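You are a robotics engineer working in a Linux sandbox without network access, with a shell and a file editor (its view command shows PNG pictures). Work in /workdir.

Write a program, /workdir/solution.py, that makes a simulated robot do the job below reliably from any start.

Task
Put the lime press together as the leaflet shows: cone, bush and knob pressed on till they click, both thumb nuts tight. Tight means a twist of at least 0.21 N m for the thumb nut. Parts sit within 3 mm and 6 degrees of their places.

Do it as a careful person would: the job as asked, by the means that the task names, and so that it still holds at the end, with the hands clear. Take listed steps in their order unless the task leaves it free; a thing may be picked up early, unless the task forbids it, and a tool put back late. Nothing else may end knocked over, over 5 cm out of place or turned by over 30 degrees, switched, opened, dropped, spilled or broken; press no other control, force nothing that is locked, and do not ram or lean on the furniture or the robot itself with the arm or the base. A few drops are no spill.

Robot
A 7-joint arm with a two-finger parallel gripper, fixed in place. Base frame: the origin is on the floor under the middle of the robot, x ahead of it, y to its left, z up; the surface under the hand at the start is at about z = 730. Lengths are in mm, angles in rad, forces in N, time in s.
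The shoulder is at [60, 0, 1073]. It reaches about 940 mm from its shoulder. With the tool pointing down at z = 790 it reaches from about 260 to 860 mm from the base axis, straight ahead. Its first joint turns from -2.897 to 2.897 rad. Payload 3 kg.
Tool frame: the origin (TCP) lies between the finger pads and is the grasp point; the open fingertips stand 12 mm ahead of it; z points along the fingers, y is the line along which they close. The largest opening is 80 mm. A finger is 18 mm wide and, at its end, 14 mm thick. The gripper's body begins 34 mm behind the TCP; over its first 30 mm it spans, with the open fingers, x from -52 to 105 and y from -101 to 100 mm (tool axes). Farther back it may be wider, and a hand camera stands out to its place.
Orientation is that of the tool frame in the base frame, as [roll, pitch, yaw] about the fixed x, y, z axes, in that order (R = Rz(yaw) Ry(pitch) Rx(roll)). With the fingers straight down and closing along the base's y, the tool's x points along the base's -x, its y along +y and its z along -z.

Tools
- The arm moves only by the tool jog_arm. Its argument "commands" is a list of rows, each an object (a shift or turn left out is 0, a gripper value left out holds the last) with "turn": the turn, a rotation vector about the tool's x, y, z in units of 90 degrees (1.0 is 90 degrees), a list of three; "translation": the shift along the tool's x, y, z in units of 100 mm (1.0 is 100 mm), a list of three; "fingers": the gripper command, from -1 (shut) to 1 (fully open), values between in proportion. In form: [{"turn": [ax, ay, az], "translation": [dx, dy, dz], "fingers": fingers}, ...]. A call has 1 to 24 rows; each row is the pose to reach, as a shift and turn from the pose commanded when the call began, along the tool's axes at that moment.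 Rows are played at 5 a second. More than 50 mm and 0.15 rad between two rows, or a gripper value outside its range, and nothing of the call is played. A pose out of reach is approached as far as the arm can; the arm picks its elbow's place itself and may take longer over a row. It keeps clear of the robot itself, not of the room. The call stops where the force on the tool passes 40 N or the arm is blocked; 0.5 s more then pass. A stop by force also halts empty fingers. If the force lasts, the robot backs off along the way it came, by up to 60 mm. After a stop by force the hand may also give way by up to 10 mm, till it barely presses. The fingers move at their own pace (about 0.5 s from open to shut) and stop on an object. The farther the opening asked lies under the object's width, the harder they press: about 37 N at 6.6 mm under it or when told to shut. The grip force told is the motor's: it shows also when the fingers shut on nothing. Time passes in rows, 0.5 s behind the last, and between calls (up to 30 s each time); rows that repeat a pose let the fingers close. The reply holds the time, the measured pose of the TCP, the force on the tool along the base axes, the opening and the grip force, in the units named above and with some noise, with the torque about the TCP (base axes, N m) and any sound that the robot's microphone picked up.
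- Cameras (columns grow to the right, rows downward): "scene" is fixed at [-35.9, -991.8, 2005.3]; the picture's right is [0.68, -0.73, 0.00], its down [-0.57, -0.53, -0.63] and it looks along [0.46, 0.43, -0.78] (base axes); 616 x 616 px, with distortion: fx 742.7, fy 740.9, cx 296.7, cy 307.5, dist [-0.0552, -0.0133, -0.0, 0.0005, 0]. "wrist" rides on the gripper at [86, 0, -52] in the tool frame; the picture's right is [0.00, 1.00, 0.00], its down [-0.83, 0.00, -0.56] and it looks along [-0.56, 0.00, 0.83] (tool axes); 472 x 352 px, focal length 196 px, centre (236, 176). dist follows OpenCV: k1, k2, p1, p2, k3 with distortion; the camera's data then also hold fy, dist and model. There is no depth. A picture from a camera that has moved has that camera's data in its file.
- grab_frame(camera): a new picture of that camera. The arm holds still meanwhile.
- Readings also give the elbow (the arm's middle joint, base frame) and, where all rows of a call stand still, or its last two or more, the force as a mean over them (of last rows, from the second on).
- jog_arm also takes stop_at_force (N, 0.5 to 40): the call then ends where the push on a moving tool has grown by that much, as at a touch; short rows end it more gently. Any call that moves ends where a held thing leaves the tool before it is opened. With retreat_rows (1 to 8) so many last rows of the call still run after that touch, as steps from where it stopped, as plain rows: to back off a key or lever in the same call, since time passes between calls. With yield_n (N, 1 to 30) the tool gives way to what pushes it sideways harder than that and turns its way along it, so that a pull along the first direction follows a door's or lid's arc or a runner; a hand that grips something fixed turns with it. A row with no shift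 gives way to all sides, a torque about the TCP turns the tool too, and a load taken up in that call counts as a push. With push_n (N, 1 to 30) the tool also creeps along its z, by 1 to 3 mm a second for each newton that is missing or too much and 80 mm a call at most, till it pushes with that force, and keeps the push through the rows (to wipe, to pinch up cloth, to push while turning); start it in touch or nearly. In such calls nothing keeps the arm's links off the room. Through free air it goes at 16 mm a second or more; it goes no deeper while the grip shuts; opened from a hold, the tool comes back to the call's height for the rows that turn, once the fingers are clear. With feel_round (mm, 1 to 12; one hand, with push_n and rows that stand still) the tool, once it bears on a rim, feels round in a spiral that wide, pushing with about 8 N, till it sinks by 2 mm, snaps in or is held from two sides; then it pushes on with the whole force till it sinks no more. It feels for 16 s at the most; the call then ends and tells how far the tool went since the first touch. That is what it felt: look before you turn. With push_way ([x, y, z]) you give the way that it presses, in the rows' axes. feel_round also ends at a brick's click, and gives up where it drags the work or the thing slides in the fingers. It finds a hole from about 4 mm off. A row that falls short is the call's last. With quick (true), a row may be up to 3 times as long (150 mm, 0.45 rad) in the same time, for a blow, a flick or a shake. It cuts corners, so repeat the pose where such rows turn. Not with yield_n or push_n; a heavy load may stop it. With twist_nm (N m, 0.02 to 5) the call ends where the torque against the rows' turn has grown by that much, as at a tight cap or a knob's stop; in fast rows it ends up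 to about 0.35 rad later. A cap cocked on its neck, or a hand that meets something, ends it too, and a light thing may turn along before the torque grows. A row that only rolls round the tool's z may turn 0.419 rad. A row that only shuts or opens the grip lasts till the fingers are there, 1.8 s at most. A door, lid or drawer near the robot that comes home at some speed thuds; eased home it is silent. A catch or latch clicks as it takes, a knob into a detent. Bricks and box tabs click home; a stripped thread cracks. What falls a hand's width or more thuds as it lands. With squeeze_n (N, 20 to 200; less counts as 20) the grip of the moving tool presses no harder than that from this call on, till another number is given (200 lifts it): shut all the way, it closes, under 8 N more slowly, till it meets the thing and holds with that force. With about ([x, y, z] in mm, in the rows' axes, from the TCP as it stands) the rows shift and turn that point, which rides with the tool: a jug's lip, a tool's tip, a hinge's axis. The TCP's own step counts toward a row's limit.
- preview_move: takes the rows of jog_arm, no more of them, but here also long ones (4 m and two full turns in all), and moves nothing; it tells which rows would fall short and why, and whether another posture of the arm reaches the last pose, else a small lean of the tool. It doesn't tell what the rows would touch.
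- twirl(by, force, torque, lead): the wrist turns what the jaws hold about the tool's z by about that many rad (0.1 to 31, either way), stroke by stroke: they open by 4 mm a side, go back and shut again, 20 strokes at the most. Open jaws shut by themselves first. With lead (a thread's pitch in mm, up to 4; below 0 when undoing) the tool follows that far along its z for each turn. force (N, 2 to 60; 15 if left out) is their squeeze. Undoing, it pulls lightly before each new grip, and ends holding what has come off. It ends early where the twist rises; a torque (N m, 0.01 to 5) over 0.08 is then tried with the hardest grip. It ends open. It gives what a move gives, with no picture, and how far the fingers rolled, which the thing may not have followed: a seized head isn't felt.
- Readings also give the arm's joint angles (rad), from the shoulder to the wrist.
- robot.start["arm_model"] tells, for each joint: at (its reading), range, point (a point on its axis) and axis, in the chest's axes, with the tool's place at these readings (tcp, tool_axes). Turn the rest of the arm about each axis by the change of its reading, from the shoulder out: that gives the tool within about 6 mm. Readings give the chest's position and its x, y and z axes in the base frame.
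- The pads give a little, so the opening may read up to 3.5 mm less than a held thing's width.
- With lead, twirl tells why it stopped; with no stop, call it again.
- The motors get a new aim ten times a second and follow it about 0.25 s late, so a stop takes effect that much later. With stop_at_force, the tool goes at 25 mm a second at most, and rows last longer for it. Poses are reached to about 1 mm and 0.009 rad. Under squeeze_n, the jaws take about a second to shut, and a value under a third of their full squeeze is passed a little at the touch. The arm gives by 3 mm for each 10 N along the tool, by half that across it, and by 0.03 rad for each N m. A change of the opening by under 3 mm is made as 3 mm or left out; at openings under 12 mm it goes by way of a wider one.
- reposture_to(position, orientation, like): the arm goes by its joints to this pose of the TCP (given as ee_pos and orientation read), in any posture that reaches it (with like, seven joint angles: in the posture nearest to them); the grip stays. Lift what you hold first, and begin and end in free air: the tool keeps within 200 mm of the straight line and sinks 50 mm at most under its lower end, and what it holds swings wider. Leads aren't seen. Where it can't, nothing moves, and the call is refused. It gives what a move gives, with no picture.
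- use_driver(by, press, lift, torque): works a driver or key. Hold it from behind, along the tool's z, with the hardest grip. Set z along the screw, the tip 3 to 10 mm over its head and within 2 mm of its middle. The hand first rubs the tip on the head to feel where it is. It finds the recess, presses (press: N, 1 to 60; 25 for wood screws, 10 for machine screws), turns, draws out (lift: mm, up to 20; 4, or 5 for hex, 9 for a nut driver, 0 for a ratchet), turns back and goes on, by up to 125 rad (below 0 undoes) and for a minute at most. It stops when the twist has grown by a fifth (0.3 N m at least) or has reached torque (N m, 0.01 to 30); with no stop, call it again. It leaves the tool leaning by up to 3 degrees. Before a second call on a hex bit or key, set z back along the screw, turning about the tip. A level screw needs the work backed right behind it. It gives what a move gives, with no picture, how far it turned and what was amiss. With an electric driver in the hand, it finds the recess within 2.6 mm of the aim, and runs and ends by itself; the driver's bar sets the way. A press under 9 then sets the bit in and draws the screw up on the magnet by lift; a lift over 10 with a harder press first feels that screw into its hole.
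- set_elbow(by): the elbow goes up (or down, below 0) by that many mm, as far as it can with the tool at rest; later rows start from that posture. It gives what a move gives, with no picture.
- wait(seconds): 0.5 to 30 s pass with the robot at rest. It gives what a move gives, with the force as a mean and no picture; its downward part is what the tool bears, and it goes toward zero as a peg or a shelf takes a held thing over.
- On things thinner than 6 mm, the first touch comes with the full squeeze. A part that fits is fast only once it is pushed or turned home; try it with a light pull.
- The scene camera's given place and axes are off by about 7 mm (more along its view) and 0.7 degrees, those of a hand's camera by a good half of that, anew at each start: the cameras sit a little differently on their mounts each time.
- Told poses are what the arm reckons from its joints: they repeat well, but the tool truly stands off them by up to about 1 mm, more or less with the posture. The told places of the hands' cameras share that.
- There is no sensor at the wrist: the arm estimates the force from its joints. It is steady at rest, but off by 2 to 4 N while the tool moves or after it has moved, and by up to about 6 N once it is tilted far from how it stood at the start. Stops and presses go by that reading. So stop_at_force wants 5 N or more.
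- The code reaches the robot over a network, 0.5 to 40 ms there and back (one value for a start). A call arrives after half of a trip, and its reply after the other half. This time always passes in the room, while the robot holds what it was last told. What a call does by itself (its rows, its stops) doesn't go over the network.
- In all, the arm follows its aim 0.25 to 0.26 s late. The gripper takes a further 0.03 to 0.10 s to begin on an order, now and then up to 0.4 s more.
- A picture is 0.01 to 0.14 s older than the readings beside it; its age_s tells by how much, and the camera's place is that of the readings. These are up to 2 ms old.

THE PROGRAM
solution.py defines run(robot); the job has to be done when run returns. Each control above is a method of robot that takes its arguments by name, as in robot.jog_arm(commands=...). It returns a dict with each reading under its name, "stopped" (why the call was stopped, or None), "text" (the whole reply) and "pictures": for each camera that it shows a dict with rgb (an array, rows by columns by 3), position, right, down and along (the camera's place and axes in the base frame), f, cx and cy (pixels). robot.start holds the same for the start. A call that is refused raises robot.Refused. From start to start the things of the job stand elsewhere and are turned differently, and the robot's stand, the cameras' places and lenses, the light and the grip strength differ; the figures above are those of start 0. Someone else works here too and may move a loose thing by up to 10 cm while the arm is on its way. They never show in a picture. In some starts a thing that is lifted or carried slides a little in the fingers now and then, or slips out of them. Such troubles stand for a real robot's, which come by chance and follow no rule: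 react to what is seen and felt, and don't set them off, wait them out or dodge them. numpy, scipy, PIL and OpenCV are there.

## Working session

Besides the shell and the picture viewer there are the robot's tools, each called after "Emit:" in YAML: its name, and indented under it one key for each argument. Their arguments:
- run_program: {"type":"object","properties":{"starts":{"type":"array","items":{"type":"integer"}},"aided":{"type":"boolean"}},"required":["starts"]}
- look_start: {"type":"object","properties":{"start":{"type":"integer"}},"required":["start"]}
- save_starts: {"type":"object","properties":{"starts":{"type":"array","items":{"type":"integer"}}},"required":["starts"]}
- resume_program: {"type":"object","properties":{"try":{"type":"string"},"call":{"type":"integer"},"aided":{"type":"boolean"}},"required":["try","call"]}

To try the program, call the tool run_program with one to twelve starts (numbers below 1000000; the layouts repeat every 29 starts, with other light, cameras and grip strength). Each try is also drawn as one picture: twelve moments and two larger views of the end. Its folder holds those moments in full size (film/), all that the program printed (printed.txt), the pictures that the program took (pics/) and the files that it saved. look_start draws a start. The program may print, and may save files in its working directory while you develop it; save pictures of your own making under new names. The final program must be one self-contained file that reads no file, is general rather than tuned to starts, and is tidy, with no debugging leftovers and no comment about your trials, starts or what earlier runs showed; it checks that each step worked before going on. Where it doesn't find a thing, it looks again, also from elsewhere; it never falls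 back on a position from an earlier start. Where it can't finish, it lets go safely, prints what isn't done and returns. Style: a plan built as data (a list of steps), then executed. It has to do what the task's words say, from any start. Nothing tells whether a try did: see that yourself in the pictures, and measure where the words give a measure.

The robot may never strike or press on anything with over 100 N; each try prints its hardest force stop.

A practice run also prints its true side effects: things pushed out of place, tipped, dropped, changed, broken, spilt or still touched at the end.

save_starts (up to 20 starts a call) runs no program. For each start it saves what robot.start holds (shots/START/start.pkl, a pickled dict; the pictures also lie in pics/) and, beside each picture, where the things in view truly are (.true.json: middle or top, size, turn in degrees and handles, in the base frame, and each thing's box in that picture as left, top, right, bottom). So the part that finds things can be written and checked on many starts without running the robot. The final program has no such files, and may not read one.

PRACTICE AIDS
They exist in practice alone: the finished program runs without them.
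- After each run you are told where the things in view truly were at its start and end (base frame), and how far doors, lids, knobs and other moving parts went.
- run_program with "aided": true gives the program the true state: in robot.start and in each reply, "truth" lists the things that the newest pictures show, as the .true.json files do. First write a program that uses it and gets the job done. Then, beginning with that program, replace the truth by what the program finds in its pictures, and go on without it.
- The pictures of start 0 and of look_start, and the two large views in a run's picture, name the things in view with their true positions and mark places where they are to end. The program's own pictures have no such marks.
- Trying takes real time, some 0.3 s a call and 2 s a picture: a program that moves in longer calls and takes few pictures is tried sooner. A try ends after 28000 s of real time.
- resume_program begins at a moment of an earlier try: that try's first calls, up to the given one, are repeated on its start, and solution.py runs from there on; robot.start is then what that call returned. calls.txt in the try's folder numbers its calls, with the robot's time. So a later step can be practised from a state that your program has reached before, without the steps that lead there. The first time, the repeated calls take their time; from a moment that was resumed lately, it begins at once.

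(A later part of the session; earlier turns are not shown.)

```bash
cd /workdir; ls; ls runs | tail; wc -l dev/src/*
```

```text
build.sh
crop.py
dev
mont.py
pics
rec.py
runs
sheet.py
shots
solution.py
start0
tab.py
v
vlog.py
019_start4
020_start13
020_start4
020_start6
020_start8
021_start13
021_start4
021_start6
022_start13
022_start20
  170 dev/src/a_geom.py
   98 dev/src/b_shapes.py
  150 dev/src/c_arm.py
  139 dev/src/d_move.py
  261 dev/src/e_eye.py
  115 dev/src/f_find.py
  133 dev/src/g_scout.py
  356 dev/src/h_work.py
   55 dev/src/i_plan.py
 1477 total
```

```bash
cd /workdir; cat dev/src/a_geom.py dev/src/b_shapes.py dev/src/c_arm.py
```

```text
"""Puts the lime press together in the leaflet's order.

The hand camera is calibrated on the stand. Parts are found by fitting their outlines to its
pictures, moves are checked against a model of the bench, and every step is checked by touch,
sound and sight. Lengths are in mm, angles in rad, forces in N.
"""
from dataclasses import dataclass
from functools import cached_property
from itertools import product

import cv2
import numpy as np
from numpy.linalg import inv, norm
from scipy import ndimage
from scipy.spatial.transform import Rotation

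# ---------------------------------------------------------------- geometry

PI = np.pi
DEG = PI / 180
UP = np.array([0.0, 0.0, 1.0])


def frame(position=(0, 0, 0), turn=(0, 0, 0)):
    """A 4x4 pose from a position and a rotation vector."""
    pose = np.eye(4)
    pose[:3, :3] = cv2.Rodrigues(np.array(turn, float))[0]
    pose[:3, 3] = position
    return pose


def hand_frame(point, yaw, lean=0.0):
    """The tool at a point, its camera looking towards yaw, its fingers leaning that way."""
    return frame(point, yaw * UP) @ frame(turn=(0, PI - lean, 0))


def apply(pose, points):
    return np.asarray(points, float) @ pose[:3, :3].T + pose[:3, 3]


def shifted(pose, shift):
    return frame(shift) @ pose


def heading(vector):
    return np.arctan2(vector[1], vector[0])


def wrap(angle):
    return (angle + PI) % (2 * PI) - PI


def tilt_of(pose):
    return np.arccos(np.clip(pose[2, 2], -1, 1))


def ramp(value, low, high):
    return np.clip((value - low) / (high - low), 0, 1)


def spaced(start, end, step):
    """Values from start to end, both included, at most step apart."""
    span = np.max(np.abs(np.subtract(end, start)))
    return np.linspace(start, end, int(np.ceil(span / step)) + 1)


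def lattice(*axes):
    return np.stack(np.meshgrid(*axes, indexing="ij"), axis=-1).astype(float)


def ring(radius, z, x=0.0, y=0.0, count=48):
    angle = np.arange(count) * 2 * PI / count
    return np.c_[x + radius * np.cos(angle), y + radius * np.sin(angle), np.full(count, float(z))]


def lathe(*profile, x=0.0, y=0.0, count=48):
    """Points on a turned surface, from its (radius, z) profile."""
    rows = [row for a, b in zip(profile, profile[1:]) for row in spaced(a, b, 20)[:-1]]
    return np.vstack([ring(r, z, x, y, count) for r, z in rows + [profile[-1]]])


def block(x, y, z, far=None, step=10):
    """Points on a box; with far = (x, y) its section tapers to those spans at the second z."""
    near = np.array([x, y], float)
    far = near if far is None else np.array(far, float)
    counts = [len(spaced(*span, step)) for span in (x, y, z)]
    grid = np.array(list(product(*(np.linspace(0, 1, max(n, 2)) for n in counts))))
    grid = grid[((grid == 0) | (grid == 1)).any(1)]
    spans = near + grid[:, 2, None, None] * (far - near)
    flat = spans[..., 0] + grid[:, :2] * (spans[..., 1] - spans[..., 0])
    return np.c_[flat, z[0] + grid[:, 2] * (z[1] - z[0])]


def corners(x, y, z):
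    return np.array(list(product(x, y, z)), float)


def rounded_plate(half_x, half_y, radius, z):
    arc = ring(radius, z) + 1e-9
    return np.vstack([arc + (sx * (half_x - radius), sy * (half_y - radius), 0)
                      for sx, sy in product((-1, 1), repeat=2)])


FACETS = np.vstack([ring(np.cos(e), np.sin(e), count=16) for e in np.arange(-60, 61, 30) * DEG]
                   + [UP, -UP])


class Solid:
    """The convex hull of some points, in a paint; one can see as deep into it as it is hollow."""

    def __init__(self, points, paint="steel", hollow=0.0):
        self.points, self.paint, self.hollow = points, paint, hollow
        self.support = (points @ FACETS.T).max(0)
        self.low, self.high = points.min(0), points.max(0)

    def distance(self, points, reach):
        """Distances to the points, exact only below reach."""
        result = np.maximum(self.low - points, points - self.high).max(1)
        near = result < reach
        result[near] = (points[near] @ FACETS.T - self.support).max(1)
        return result

    def entry(self, eye, rays):
        """Where each ray from the eye enters the solid, in ray lengths; inf for a miss."""
        result = np.full(len(rays), np.inf)
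        middle = (self.low + self.high) / 2 - eye
        aimed = norm(np.cross(rays, middle), axis=1) < norm(self.high - self.low) / 2 * norm(rays, axis=1)
        if aimed.any():
            slope = rays[aimed] @ FACETS.T + 1e-12
            crossing = (self.support - FACETS @ eye) / slope
            enter = np.where(slope < 0, crossing, 0).max(1)
            leave = np.where(slope > 0, crossing, np.inf).min(1)
            result[aimed] = np.where(enter < leave, enter + self.hollow, np.inf)
        return result


@dataclass
class Rim:
    """A circular edge on a face that looks along the part's z (facing 1) or against it (-1)."""
    points: np.ndarray
    facing: int = 1
    paint: str = "hole"


class Shape:
    def __init__(self, *solids, rims=()):
        self.solids, self.rims, self.paint = solids, rims, solids[0].paint
        self.points = np.vstack([solid.points for solid in solids])
        self.middle = (self.points.min(0) + self.points.max(0)) / 2
        self.radius = norm(self.points - self.middle, axis=1).max()


@dataclass(eq=False)
class Body:
    shape: Shape
    pose: np.ndarray

    @property
    def middle(self):
        return apply(self.pose, self.shape.middle)

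    def distance(self, points, reach=100.0):
        local = apply(inv(self.pose), points)
        return np.min([solid.distance(local, reach) for solid in self.shape.solids], axis=0)

    def entry(self, eye, rays):
        eye, rays = apply(inv(self.pose), eye), rays @ self.pose[:3, :3]
        return np.min([solid.entry(eye, rays) for solid in self.shape.solids], axis=0)


# ---------------------------------------------------------------- the kit, the bench and the hand

BOARD_TOP, TABLE_TOP = 742.0, 730.0
POST_Y, POST_TOP, STUD_TOP = 68.0, 150.0, 175.0

STAND = Shape(
    Solid(np.vstack([rounded_plate(55, 85, 20, 0), rounded_plate(55, 85, 20, 14)]), "green"),
    *(Solid(lathe((7, 14), (7, POST_TOP), y=y)) for y in (-POST_Y, POST_Y)),
    *(Solid(lathe((4, POST_TOP), (4, STUD_TOP), y=y)) for y in (-POST_Y, POST_Y)))
CUP = Shape(Solid(lathe((29, 0), (29, 60))), rims=[Rim(ring(25.3, 60))])
SIEVE = Shape(Solid(lathe((24.8, 0), (24.8, 8)), "orange"), Solid(lathe((29, 8), (29, 24)), "orange", hollow=14))
CONE = Shape(Solid(lathe((18, 0), (18, 17), (15.1, 25), (9.9, 32), (0.5, 37.5)), "gold"))
PLUNGER = Shape(Solid(lathe((24.4, 0), (24.4, 39.4), (21, 42.7))), Solid(lathe((5, 42.7), (5, 125))))
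BAR = Shape(Solid(block((-85, 85), (-16, 16), (0, 12)), "green"),
            rims=[Rim(ring(r, 12, x=x)) for r, x in ((4.3, -POST_Y), (8.8, 0), (4.3, POST_Y))])
BUSH = Shape(Solid(lathe((8.3, 0), (8.3, 10)), "gold"), Solid(lathe((14, 10), (14, 21)), "gold"),
             rims=[Rim(ring(5.4, 21)), Rim(ring(5.4, 0), -1)])
NUT = Shape(Solid(lathe((12, 0), (12, 6)), "dark"), Solid(lathe((14.8, 6), (14.8, 17)), "dark"),
            rims=[Rim(ring(4.2, 17)), Rim(ring(4.2, 0), -1)])
KNOB = Shape(Solid(lathe((11.5, 0), (11.5, 9)), "red"),
             Solid(lathe((11.5, 9), (19, 13.7), (19, 26), (12.6, 31)), "red"), rims=[Rim(ring(5.2, 0), -1)])

# The bench, from the foot of the stand: x towards the back wall, y to the left.
BOARD_X, BOARD_Y = (-200, 160), (-430, 430)
GROUND = Shape(Solid(corners(BOARD_X, BOARD_Y, (-60, 0))),
               Solid(corners((-430, 200), (-900, 500), (-60, TABLE_TOP - BOARD_TOP))))
SURROUNDS = Shape(
    Solid(corners((148, 200), BOARD_Y, (-60, 14))),
    Solid(corners((168, 400), (-1200, 700), (-700, 1200))),
    Solid(corners((-1200, 400), (478, 700), (-700, 1200))),
    Solid(np.vstack([corners((-98, 200), (-880, -434), (-12,)), corners((56, 200), (-880, -434), (254,))])))


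def finger_solids(gap):
    """The fingers in the tool's frame, at an opening."""
    def across(side, inner, outer):
        return side * (gap / 2 + inner), side * (gap / 2 + outer)

    return [solid for s in (-1, 1) for solid in (
        Solid(block((-9, 9), across(s, 0, 14), (12, -9), step=7)),
        Solid(block((-9, 9), across(s, 5, 15), (-5, -36), far=((-11, 11), across(s, 1, 28)), step=8)))]


PALM = Solid(block((-20, 20), (-100, 100), (-34, -100), far=((-32, 32), (-103, 103))))
HAND_POINTS = np.vstack([
    PALM.points,
    block((-54, -25), (-18, 18), (-54, -96)),
    block((74, 112), (-16, 16), (-44, -77)),
    block((72, 96), (-9, 9), (-70, -112), far=((28, 52), (-9, 9))),
    lathe((45, -100), (45, -160), count=24),
    block((-28, 28), (-105, -45), (-108, -152), step=15)])


@dataclass(eq=False)
class Part(Body):
    """A part, its width between the fingers, and heights above its foot: of that width and of the TCP."""
    name: str
    width: float
    waist: float
    hold: float
    round: bool = True
    seated: bool = False


class Bench:
    """What is known of the bench: where its fixed things, the stand and the parts are."""

    def __init__(self, parts):
        self.parts = parts
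        self.ground, self.surrounds = Body(GROUND, None), Body(SURROUNDS, None)
        self.stand = Body(STAND, None)

    @property
    def site(self):
        return self.ground.pose

    def set_site(self, pose):
        self.ground.pose = self.surrounds.pose = self.stand.pose = pose

    @property
    def press(self):
        return [self.stand] + [part for part in self.parts if part.seated]

    def move_press(self, pose):
        change = pose @ inv(self.stand.pose)
        for body in self.press:
            body.pose = change @ body.pose

    def things(self, but=()):
        return [body for body in (self.stand, *self.parts) if body.pose is not None and body not in but]

    def levels(self, point, doubt=25.0):
        """The heights at which something near the point may be standing."""
        x, y, _ = apply(inv(self.site), point)
        inside = min(x - BOARD_X[0], y - BOARD_Y[0], BOARD_Y[1] - y)
        return [BOARD_TOP] * bool(inside > -doubt) + [TABLE_TOP] * bool(inside < doubt)


# ---------------------------------------------------------------- the arm

class Trouble(Exception):
    """Something didn't go as planned; the step may be tried again."""


class Linkage:
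    """The arm's kinematics. Every method works on a whole batch of postures."""

    def __init__(self, start):
        model = start["arm_model"]
        chest = np.eye(4)
        chest[:3, :3], chest[:3, 3] = np.transpose(start["chest axes"]), start["chest position"]
        self.home, self.range = np.array(model["at"]), np.array(model["range"])
        self.points = apply(chest, model["point"])
        axes = np.array(model["axis"]) @ chest[:3, :3].T
        self.axes = axes / norm(axes, axis=1, keepdims=True)
        turn = Rotation.from_matrix(np.transpose(model["tool_axes"])).as_rotvec()
        self.tool = chest @ frame(model["tcp"], turn)
        self.twists = np.zeros((7, 4, 4))
        for twist, axis, point in zip(self.twists, self.axes, self.points):
            twist[:3, :3], twist[:3, 3] = np.cross(np.eye(3), axis), np.cross(point, axis)
        self.shoulder, elbow, wrist = self.points[[1, 3, 5]]
        side, motor = self.axes[5], apply(self.tool, (0, 0, -207))
        self.balls = (
            [(2, p, 85) for p in np.linspace(self.shoulder, elbow, 5)[2:]]
            + [(4, p, 80) for p in np.linspace(elbow, wrist, 8)[:4]]
            + [(4, p + 75 * side, 52) for p in np.linspace(wrist, wrist - 200 * self.axes[4], 6)]
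            + [(4, wrist + d * side, 62) for d in (0, 40, 76)]
            + [(5, p, 54) for p in (motor, (motor + wrist) / 2, apply(self.tool, (0, 0, -245)))])

    def links(self, postures):
        """How each link has moved from its place at the start."""
        angles = (np.atleast_2d(postures) - self.home)[..., None, None]
        steps = np.eye(4) + np.sin(angles) * self.twists + (1 - np.cos(angles)) * (self.twists @ self.twists)
        for joint in range(1, 7):
            steps[:, joint] = steps[:, joint - 1] @ steps[:, joint]
        return steps

    def reach(self, goals, seeds, rounds=14):
        """The postures nearest the seeds that put the tool at the goals, and which of them do."""
        postures = np.array(seeds, float)
        for _ in range(rounds):
            links = self.links(postures)
            tools = links[:, 6] @ self.tool
            turn = Rotation.from_matrix(goals[:, :3, :3] @ tools[:, :3, :3].transpose(0, 2, 1))
            error = np.c_[(goals - tools)[:, :3, 3] / 300, turn.as_rotvec()]
            axes = np.einsum("njab,jb->nja", links[..., :3, :3], self.axes)
            points = np.einsum("njab,jb->nja", links[..., :3, :3], self.points) + links[..., :3, 3]
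            rates = np.concatenate([np.cross(axes, tools[:, None, :3, 3] - points) / 300, axes], axis=2)
            weights = np.linalg.solve(rates.transpose(0, 2, 1) @ rates + 1e-4 * np.eye(6), error[..., None])
            step = (rates @ weights)[..., 0]
            postures += step / np.maximum(1, np.abs(step).max(1, keepdims=True) / 0.4)
        room = np.minimum(postures - self.range[:, 0], self.range[:, 1] - postures)
        return postures, (norm(error, axis=1) < 1e-3) & (room.min(1) > 0.15) & (postures[:, 3] > 0.62)

    def seeds(self, goals, swivel=0.0):
        """Postures with the elbow up, swung sideways by swivel, that suit the goals roughly."""
        wrists = goals[:, :3, 3] - 207 * goals[:, :3, 2] - self.shoulder
        azimuth = heading(wrists.T)
        roll = azimuth - heading(goals[:, :3, 1].T) + PI / 2
        middle = self.range[6].mean()
        seeds = np.tile([-swivel, 0.4, swivel, 1.9, 0, 0.9, 0], (len(goals), 1))
        seeds[:, 0] += azimuth
        seeds[:, 6] = middle + wrap(roll - middle)
        return seeds

    def track(self, posture, shift, step=12.0):
        """The postures along a straight shift of the tool, or None where it is out of reach."""
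        tool = self.links(posture)[0, 6] @ self.tool
        goals = np.array([shifted(tool, part) for part in spaced(np.zeros(3), shift, step)])
        postures, reached = self.reach(goals, np.tile(posture, (len(goals), 1)), rounds=8)
        return postures if reached.all() else None

    def clearance(self, postures, bodies, hand_points):
        """For each posture, the least distance from the arm and hand to any of the bodies."""
        links = self.links(postures)
        tools = links[:, 6] @ self.tool
        hand = hand_points @ tools[:, :3, :3].transpose(0, 2, 1) + tools[:, None, :3, 3]
        balls = np.stack([links[:, link, :3] @ np.append(p, 1) for link, p, _ in self.balls], axis=1)
        radii = np.array([radius for _, _, radius in self.balls])
        least = np.full(len(links), 60.0)
        for body in bodies:
            away = body.distance(balls.reshape(-1, 3), 120).reshape(len(links), -1) - radii
            least = np.minimum(least, away.min(1))
            near = body.distance(tools[:, :3, 3] - 50 * tools[:, :3, 2], 0) < 200
            if near.any():
                away = body.distance(hand[near].reshape(-1, 3), 30).reshape(near.sum(), -1)
                least[near] = np.minimum(least[near], away.min(1))
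        return least


class Arm:
    """The robot's controls, in terms of poses in the base frame."""

    def __init__(self, robot):
        self.robot, self.state = robot, robot.start
        self.aim = self.pose
        self.sounds = ""

    @property
    def pose(self):
        turn = Rotation.from_euler("xyz", self.state["orientation"])
        return frame(self.state["ee_pos"], turn.as_rotvec())

    @property
    def posture(self):
        return np.array(self.state["joint angles"], float)

    @property
    def gap(self):
        return self.state["finger_gap"]

    def command(self, control, aim=None, **arguments):
        """Runs a control that is meant to end at aim; tells whether it ran to its end."""
        try:
            self.state = getattr(self.robot, control)(**arguments)
        except self.robot.Refused as refusal:
            raise Trouble(f"the robot refused {control}: {refusal}") from None
        self.sounds += f" {self.state.get('heard') or ''}"
        finished = not self.state["stopped"]
        self.aim = aim if finished and aim is not None else self.pose
        return finished

    def slide(self, goal, step=30.0, **options):
        """Moves the tool along a straight line; tells whether it got there."""
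        change = inv(self.aim) @ goal
        shift, turn = change[:3, 3], Rotation.from_matrix(change[:3, :3]).as_rotvec()
        count = int(max(norm(shift) / step, norm(turn) / 0.1)) + 1
        if count > 24:
            halfway = self.aim @ frame(shift / 2, turn / 2)
            return self.slide(halfway, step, **options) and self.slide(goal, step, **options)
        rows = [{"translation": (part * shift / 100).tolist(), "turn": (part * turn / (PI / 2)).tolist()}
                for part in np.arange(1, count + 1) / count]
        return self.command("jog_arm", goal, commands=rows, **options)

    def swing(self, goal, posture):
        """Moves joint by joint to the goal; tells whether it got there."""
        angles = Rotation.from_matrix(goal[:3, :3]).as_euler("xyz")
        return self.command("reposture_to", goal, position=goal[:3, 3].tolist(),
                            orientation=angles.tolist(), like=posture.tolist())

    def set_gap(self, gap, **options):
        row = {"fingers": float(np.clip(gap / 40 - 1, -1, 1))}
        self.command("jog_arm", self.aim, commands=[row], **options)

    def push_down(self, force):
        self.command("jog_arm", commands=[{}] * 8, push_n=force, push_way=(-self.pose[2, :3]).tolist())
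```

```bash
cd /workdir; cat dev/src/d_move.py dev/src/e_eye.py
```

```text
# ---------------------------------------------------------------- moving without touching

@dataclass(eq=False)
class Approach:
    """A tool pose, the hover pose that leads straight to it, and the arm's posture there."""
    goal: np.ndarray
    hover: np.ndarray
    posture: np.ndarray
    cost: float


class Mover:
    """Chooses and makes moves that keep the arm, the hand and its load clear of known bodies."""

    LEVERS = np.array([800, 800, 500, 550, 250, 250, 130])
    RISES = (0, 35, 80, 140, 220, 300)

    def __init__(self, arm, bench):
        self.arm, self.bench, self.linkage = arm, bench, Linkage(arm.robot.start)
        self.load = self.grip = self.perch = None

    @property
    def ground(self):
        return [] if self.bench.site is None else [self.bench.ground]

    def obstacles(self, but=()):
        return [] if self.bench.site is None else [self.bench.surrounds, *self.bench.things((self.load, *but))]

    def hand_points(self, gap, laden=True):
        points = [HAND_POINTS] + [solid.points for solid in finger_solids(gap)]
        if laden and self.load:
            points.append(apply(self.grip, self.load.shape.points))
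        return np.vstack(points)

    def choose(self, goals, costs, gap, retreats=(0, 0, 0), close=(), least=3.0):
        """The cheapest of the goals that can be approached, or None.

        Each retreat leads from a goal to its hover pose. The hand may come very near the ground
        and the close bodies, and its load may touch them.
        """
        goals, now = np.array(goals), self.arm.posture
        retreats = np.broadcast_to(retreats, (len(goals), 3))
        hand, laden = self.hand_points(gap, laden=False), self.hand_points(gap)
        distant = self.obstacles(but=close)

        def penalty(postures):
            room, near, above = (self.linkage.clearance(postures, *pair)
                                 for pair in ((distant, laden), (close, hand), (self.ground, hand)))
            fits = (room >= least) & (np.minimum(near, above) >= 0.8)
            return np.where(fits, 1.2 * ramp(room, 18, 3) ** 2 + 0.5 * ramp(near, 12, 1) ** 2, np.inf)

        options = []
        for swivel in (0, -0.45, 0.45, -0.9, 0.9):
            postures, reached = self.linkage.reach(goals, self.linkage.seeds(goals, swivel))
            totals = np.add(costs, 0.3 * abs(swivel) + 0.03 * norm(postures - now, axis=1))
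            options += [(totals[i], i, postures[i]) for i in np.flatnonzero(reached)]
        options.sort(key=lambda option: option[0])
        best = Approach(None, None, None, np.inf)
        for first in range(0, len(options), 24):
            batch = options[first:first + 24]
            if batch[0][0] >= best.cost - 0.05:
                break
            for (cost, i, posture), at_goal in zip(batch, penalty([option[2] for option in batch])):
                path = self.linkage.track(posture, retreats[i]) if cost + at_goal < best.cost else None
                total = np.inf if path is None else cost + penalty(path).max()
                if total < best.cost:
                    best = Approach(goals[i], shifted(goals[i], retreats[i]), path[-1], total)
        return best if best.goal is not None else None

    def route(self, posture):
        """How far to rise before and sink after a swing to the posture, and where that ends; or None."""
        points, bodies = self.hand_points(self.arm.gap), self.ground + self.obstacles()

        def room(postures):
            return self.linkage.clearance(postures, bodies, points)

        def risen(start):
            ends = {}
            for rise in self.RISES:
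                path = self.linkage.track(start, rise * UP)
                if path is None or room(path).min() < min(3, room(start)[0] - 1.5):
                    break
                ends[rise] = path[-1]
            return ends

        ups, downs = risen(self.arm.posture), risen(posture)
        for margin in (16, 9, 4):
            for rise, sink in sorted(product(ups, downs), key=sum):
                count = int(np.abs(ups[rise] - downs[sink]) @ self.LEVERS / margin) + 2
                if room(np.linspace(ups[rise], downs[sink], count)).min() >= margin:
                    return rise, sink, downs[sink]
        return None

    def travel(self, approach):
        """Goes to the approach's hover pose, by way of the perch if there is no nearer way."""
        route = self.route(approach.posture)
        if route is None and self.perch not in (None, approach):
            self.travel(self.perch)
            route = self.route(approach.posture)
        if route is None:
            raise Trouble("there is no free way for the arm")
        rise, sink, posture = route
        if rise:
            self.slide(shifted(self.arm.aim, rise * UP))
        self.swing(shifted(approach.hover, sink * UP), posture)
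        if sink:
            self.slide(approach.hover)

    def swing(self, goal, posture):
        """Swings the joints to the posture, in two halves where the tool's way is much curved."""
        halfway = (self.arm.posture + posture) / 2
        middle = self.linkage.links(halfway)[0, 6] @ self.linkage.tool
        if norm((middle - (self.arm.pose + goal) / 2)[:3, 3]) > 120:
            self.swing(middle, halfway)
        self.check(self.arm.swing(goal, posture))

    def slide(self, goal, step=30.0):
        if not np.allclose(goal, self.arm.aim):
            self.check(self.arm.slide(goal, step))

    def feel(self, goal, force=8.0):
        """Moves gently towards the goal; tells whether it got there without a touch."""
        if self.arm.slide(goal, 4.0, stop_at_force=force):
            return True
        self.check_load()
        return False

    def check(self, finished):
        self.check_load()
        if not finished:
            raise Trouble(f"a move ended early: {self.arm.state['stopped']}")

    def check_load(self):
        if self.load and self.arm.gap < 4:
            lost, self.load = self.load, None
            lost.pose = None
            raise Trouble(f"the {lost.name} slipped out of the fingers")


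# ---------------------------------------------------------------- seeing

HUES = {"green": (140, 45), "gold": (43, 12), "orange": (22, 9), "red": (0, 11)}


def camera_frame(shot):
    pose = np.eye(4)
    pose[:3] = np.transpose([shot["right"], shot["down"], shot["along"], shot["position"]])
    return pose


def sample(image, pixels):
    """An image's values at an array (rows, columns, 2) of pixels."""
    pixels = pixels.astype(np.float32)
    return cv2.remap(image, pixels[..., 0], pixels[..., 1], cv2.INTER_LINEAR, borderMode=cv2.BORDER_REPLICATE)


@dataclass
class Outline:
    """Points on a body's visible edges: in its own frame, in the picture, and their outward normals."""
    points: np.ndarray
    pixels: np.ndarray
    normals: np.ndarray
    paints: np.ndarray


class Picture:
    """A picture of the hand camera, balanced so that the board is white."""

    def __init__(self, shot, eye, gap):
        self.eye, self.hand = eye, camera_frame(shot) @ inv(eye.told_mount)
        self.focal, self.centre = shot["f"], np.array([shot["cx"], shot["cy"]])
        self.size = np.array(shot["rgb"].shape[1::-1])
        self.blinds = [Body(Shape(PALM, *finger_solids(gap)), self.hand)]
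        rgb = shot["rgb"].astype(np.float32) + 1
        light = rgb.mean(2)
        bright = light >= np.median(light)
        cast = np.median(rgb[bright] / light[bright, None], axis=0)
        self.colour = (rgb / cast / np.percentile(light, 85)).astype(np.float32)
        self.grain = float(np.median(np.sqrt(np.square(np.gradient(self.smooth, axis=1)).mean(2))))

    @property
    def smooth(self):
        return cv2.GaussianBlur(self.colour, (0, 0), 0.7)

    @property
    def camera(self):
        return self.hand @ self.eye.mount

    def pixels(self, seen):
        """Pixels of points given in the camera's frame."""
        return seen[..., :2] / np.maximum(seen[..., 2:], 1) * self.focal + self.centre

    def project(self, points):
        return self.pixels(apply(inv(self.camera), points))

    def rays(self, pixels):
        return np.c_[(pixels - self.centre) / self.focal, np.ones(len(pixels))] @ self.camera[:3, :3].T

    def inside(self, pixels, border=3):
        return ((pixels > border) & (pixels < self.size - 1 - border)).all(-1)

    def depths(self, pixels, bodies):
        """How deep in the picture the nearest of the bodies lies at each pixel."""
        eye, rays = self.camera[:3, 3], self.rays(pixels)
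        return np.min([body.entry(eye, rays) for body in bodies], axis=0)

    def silhouette(self, bodies, grow=2):
        mask = np.zeros(self.size[::-1], np.uint8)
        for body in bodies:
            for solid in body.shape.solids:
                seen = apply(inv(self.camera) @ body.pose, solid.points)
                if (seen[:, 2] > 5).any():
                    hull = cv2.convexHull(self.pixels(seen[seen[:, 2] > 5]).round().astype(np.int32))
                    cv2.fillConvexPoly(mask, hull, 1)
        return cv2.dilate(mask, np.ones((2 * grow + 1,) * 2, np.uint8)) > 0

    @cached_property
    def paints(self):
        """For each paint, how well each pixel matches it."""
        hue, saturation, value = cv2.split(cv2.cvtColor(self.smooth, cv2.COLOR_RGB2HSV))
        vivid = ramp(saturation * value / (value + 0.06), 0.18, 0.36)
        maps = {name: vivid * ramp(np.abs((hue - middle + 180) % 360 - 180), 1.3 * span, 0.8 * span)
                for name, (middle, span) in HUES.items()}
        maps["dark"] = ramp(np.log(value), -0.25, -1.6) * (1 - vivid)
        maps["steel"] = (1 - vivid) * ramp(value, 0.2, 0.34)
        return maps

    @cached_property
    def edge_maps(self):
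        """How clearly an edge passes each pixel, for eight directions of its normal."""
        right, down = np.gradient(self.smooth, axis=(1, 0))
        across = [np.sqrt(np.square(x * right + y * down).mean(2)) for x, y, _ in ring(1, 0, count=16)[:8].tolist()]
        return np.float16([ramp(across[i] - across[i - 4], self.grain, 2 * self.grain + 0.025) for i in range(8)])

    def edge_strength(self, pixels, normals):
        direction = np.round(heading(normals.T) * 8 / PI).astype(int) % 8
        column, row = np.moveaxis(np.clip(pixels.round().astype(int), 0, self.size - 1), -1, 0)
        return self.edge_maps[direction, row, column]

    def trace(self, seen, spacing):
        """Samples the hull of points in the camera's frame: the points, pixels and outward normals."""
        seen = seen[seen[:, 2] > 8]
        if len(seen) < 3:
            return np.zeros((0, 3)), np.zeros((0, 2)), np.zeros((0, 2))
        first = seen[cv2.convexHull(self.pixels(seen).astype(np.float32), returnPoints=False)[:, 0]]
        second = np.roll(first, -1, axis=0)
        sides = self.pixels(second) - self.pixels(first)
        lengths = norm(sides, axis=1) + 1e-9
        ends = np.cumsum(lengths)
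        marks = np.arange(spacing / 2, ends[-1], spacing)
        side = np.searchsorted(ends, marks)
        first, second = first[side], second[side]
        part = (1 - (ends[side] - marks) / lengths[side])[:, None]
        part = part * first[:, 2:] / (part * first[:, 2:] + (1 - part) * second[:, 2:])
        points = first + part * (second - first)
        pixels, normals = self.pixels(points), sides[side, ::-1] * (1, -1) / lengths[side, None]
        keep = self.inside(pixels)
        return points[keep], pixels[keep], normals[keep]

    def outline(self, body, others=None, spacing=2.0):
        """The body's edges that neither itself nor, if given, the hand and the others hide."""
        relative = inv(self.camera) @ body.pose
        eye = inv(relative)[:3, 3]
        rims = [rim for rim in body.shape.rims if rim.facing * (eye[2] - rim.points[0, 2]) > 0.2 * norm(eye)]
        pieces = []
        for piece in (*body.shape.solids, *rims):
            seen, pixels, normals = self.trace(apply(relative, piece.points), spacing)
            rays = self.rays(pixels + 2 * normals) @ body.pose[:3, :3]
            keep = np.ones(len(seen), bool)
            for solid in body.shape.solids:
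                if solid is not piece:
                    keep &= solid.entry(eye, rays) >= (np.inf if solid.paint == piece.paint else seen[:, 2] - 6)
            pieces.append((seen[keep], pixels[keep], normals[keep], np.full(keep.sum(), piece.paint, object)))
        seen, pixels, normals, paints = (np.concatenate(column) for column in zip(*pieces))
        keep = np.ones(len(seen), bool)
        if others is not None:
            for offset in (-1.5, 2.5):
                keep &= self.depths(pixels + offset * normals, [*self.blinds, *others]) > seen[:, 2] - 1
        return Outline(apply(inv(relative), seen[keep]), pixels[keep], normals[keep], paints[keep])

    def find_edges(self, outline, reach):
        """Looks along the outline's normals: the likeliest edge pixel on each, and its quality."""
        steps = np.arange(-reach - 2, reach + 2.1, 0.5)
        lines = outline.pixels[:, None] + steps[:, None] * outline.normals[:, None]
        along = outline.normals[:, None, ::-1] * (1, -1)
        values = np.mean([sample(self.colour, lines + side * along) for side in (-0.8, 0, 0.8)], axis=0)
        slope = np.sqrt(np.square(values[:, 3:-1] + values[:, 4:] - values[:, 1:-3] - values[:, :-4]).mean(2)) / 3
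        before, peak, after = slope[:, 1:-3], slope[:, 2:-2], slope[:, 3:-1]
        quality = ramp(peak, self.grain, 2 * self.grain + 0.04) * (peak >= before) * (peak >= after)
        for paint in set(outline.paints) - {"steel"}:
            rows = outline.paints == paint
            inner = -4 * values[rows].mean(2) if paint == "hole" else sample(self.paints[paint], lines[rows])
            quality[rows] *= ramp(inner[:, :-8] - inner[:, 8:], 0, 0.5)
        steps = steps[4:-4]
        best = np.arange(len(lines)), np.argmax(quality * peak ** 0.3 * np.exp(-0.5 * (steps / reach) ** 2), axis=1)
        before, peak, after = before[best], peak[best], after[best]
        fine = np.clip((before - after) / np.minimum(before - 2 * peak + after, -1e-6) / 4, -0.25, 0.25)
        return outline.pixels + (steps[best[1]] + fine)[:, None] * outline.normals, quality[best]


class Eye:
    """The hand camera: where it sits, and fitting bodies to its pictures."""

    def __init__(self, arm):
        self.arm = arm
        self.mount = self.told_mount = inv(arm.pose) @ camera_frame(arm.robot.start["pictures"]["wrist"])
        self.bleed = 0.25

    def snap(self):
        return Picture(self.arm.robot.grab_frame(camera="wrist")["pictures"]["wrist"], self, self.arm.gap)

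    def fit(self, body, spread, pictures, others, reaches=(4, 2.5, 1.5), calibrate=False):
        """The pose near the body's at which its edges lie on those in the pictures.

        The spread tells how far it may be shifted along, and turned about, its own axes. With
        calibrate, the camera's mount and the bleeding of light across edges are fitted too.
        """
        mount, bleed, pivot = self.mount, self.bleed, body.shape.middle
        ways = np.diag([*spread, *(calibrate * np.array([5, 5, 5, 0.01, 0.01, 0.01, 0.3]))])
        ways = ways[ways.any(1)]

        def model(values):
            change = values @ ways
            return (body.pose @ frame(pivot + change[:3], change[3:6]) @ frame(-pivot),
                    mount @ frame(change[6:9], change[9:12]), bleed + change[12])

        def misses(pose, mount, bleed):
            return np.concatenate([
                ((picture.pixels(apply(inv(picture.hand @ mount) @ pose, outline.points)) - edges)
                 * outline.normals).sum(1) - bleed * np.where(outline.paints == "hole", 0, 1)
                for picture, outline, edges, _ in found])

        values, pose, unit = np.zeros(len(ways)), body.pose, np.eye(len(ways))
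        for reach in reaches:
            outlines = [(picture, picture.outline(Body(body.shape, pose), others)) for picture in pictures]
            found = [(picture, outline, *picture.find_edges(outline, reach))
                     for picture, outline in outlines if len(outline.points)]
            if not found:
                break
            quality = np.concatenate([item[3] for item in found])
            miss = misses(*model(values))
            rates = np.transpose([(misses(*model(values + 0.01 * way)) - miss) / 0.01 for way in unit])
            step = np.zeros(len(values))
            for scale in (reach, reach / 2, reach / 4, reach / 4):
                weights = 3 * quality / (1 + ((miss + rates @ step) / scale) ** 2)
                step = -np.linalg.solve(rates.T * weights @ rates + unit, rates.T @ (weights * miss) + values)
            values = values + step
            pose, self.mount, self.bleed = model(values)
        return pose

    def sweep(self, body, shifts, pictures, others):
        """Roughly how well the body's outline suits the pictures at each of the shifts."""
        total, count = np.zeros(len(shifts)), 0.5
        for picture in pictures:
            depth = apply(inv(picture.camera), body.middle)[2]
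            if depth < 40 or not picture.inside(picture.project(body.middle), 0):
                continue
            scale = picture.focal / depth
            outline = picture.outline(body, others, spacing=scale * body.shape.radius / 9)
            painted = outline.paints == body.shape.paint
            if painted.sum() < 10:
                continue
            pixels = picture.project(apply(body.pose, outline.points) + shifts[:, None])
            if body.shape.paint == "steel":
                match = picture.edge_strength(pixels, outline.normals)
            else:
                paint, margin = picture.paints[body.shape.paint], (1 + 2 * scale) * outline.normals
                match = (sample(paint, pixels - margin) - sample(paint, pixels + margin))[:, painted]
            total, count = total + match.mean(1, dtype=float), count + 1
        return total / count

    def likeness(self, body, pictures, others):
        """From 0 to 1, how well the pictures bear out the body: by its edges and by its paint."""
        edges, shared, covered = [], 0.0, 1e-6
        paint = body.shape.paint
        for picture in pictures:
            outline = picture.outline(body, others)
            if len(outline.points) < 8:
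                continue
            found, quality = picture.find_edges(outline, 1.5)
            miss = ((outline.pixels - found) * outline.normals).sum(1) - self.bleed
            edges.append(quality * np.exp(-0.5 * (miss / 0.8) ** 2))
            painted = Body(Shape(*(s for s in body.shape.solids if s.paint == paint)), body.pose)
            extent = picture.project(apply(body.pose, painted.shape.points))
            low, high = extent.min(0), extent.max(0)
            low, high = low - 0.2 * (high - low), high + 0.2 * (high - low)
            grid = np.stack(np.meshgrid(*np.linspace(low, high, 22).T), axis=-1).reshape(-1, 2)
            grid = grid[picture.inside(grid)]
            if not len(grid):
                continue
            depth = picture.depths(grid, [painted])
            clear = picture.depths(grid, [*picture.blinds, *others]) >= depth
            own, match = np.isfinite(depth)[clear], sample(picture.paints[paint], grid[:, None])[clear, 0]
            shared += match[own].sum()
            covered += own.sum() + (0 if paint == "steel" else match[~own].sum())
        if not edges:
            return 0.0
        return float(np.concatenate(edges).mean() * (shared / covered) ** 0.5)
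```

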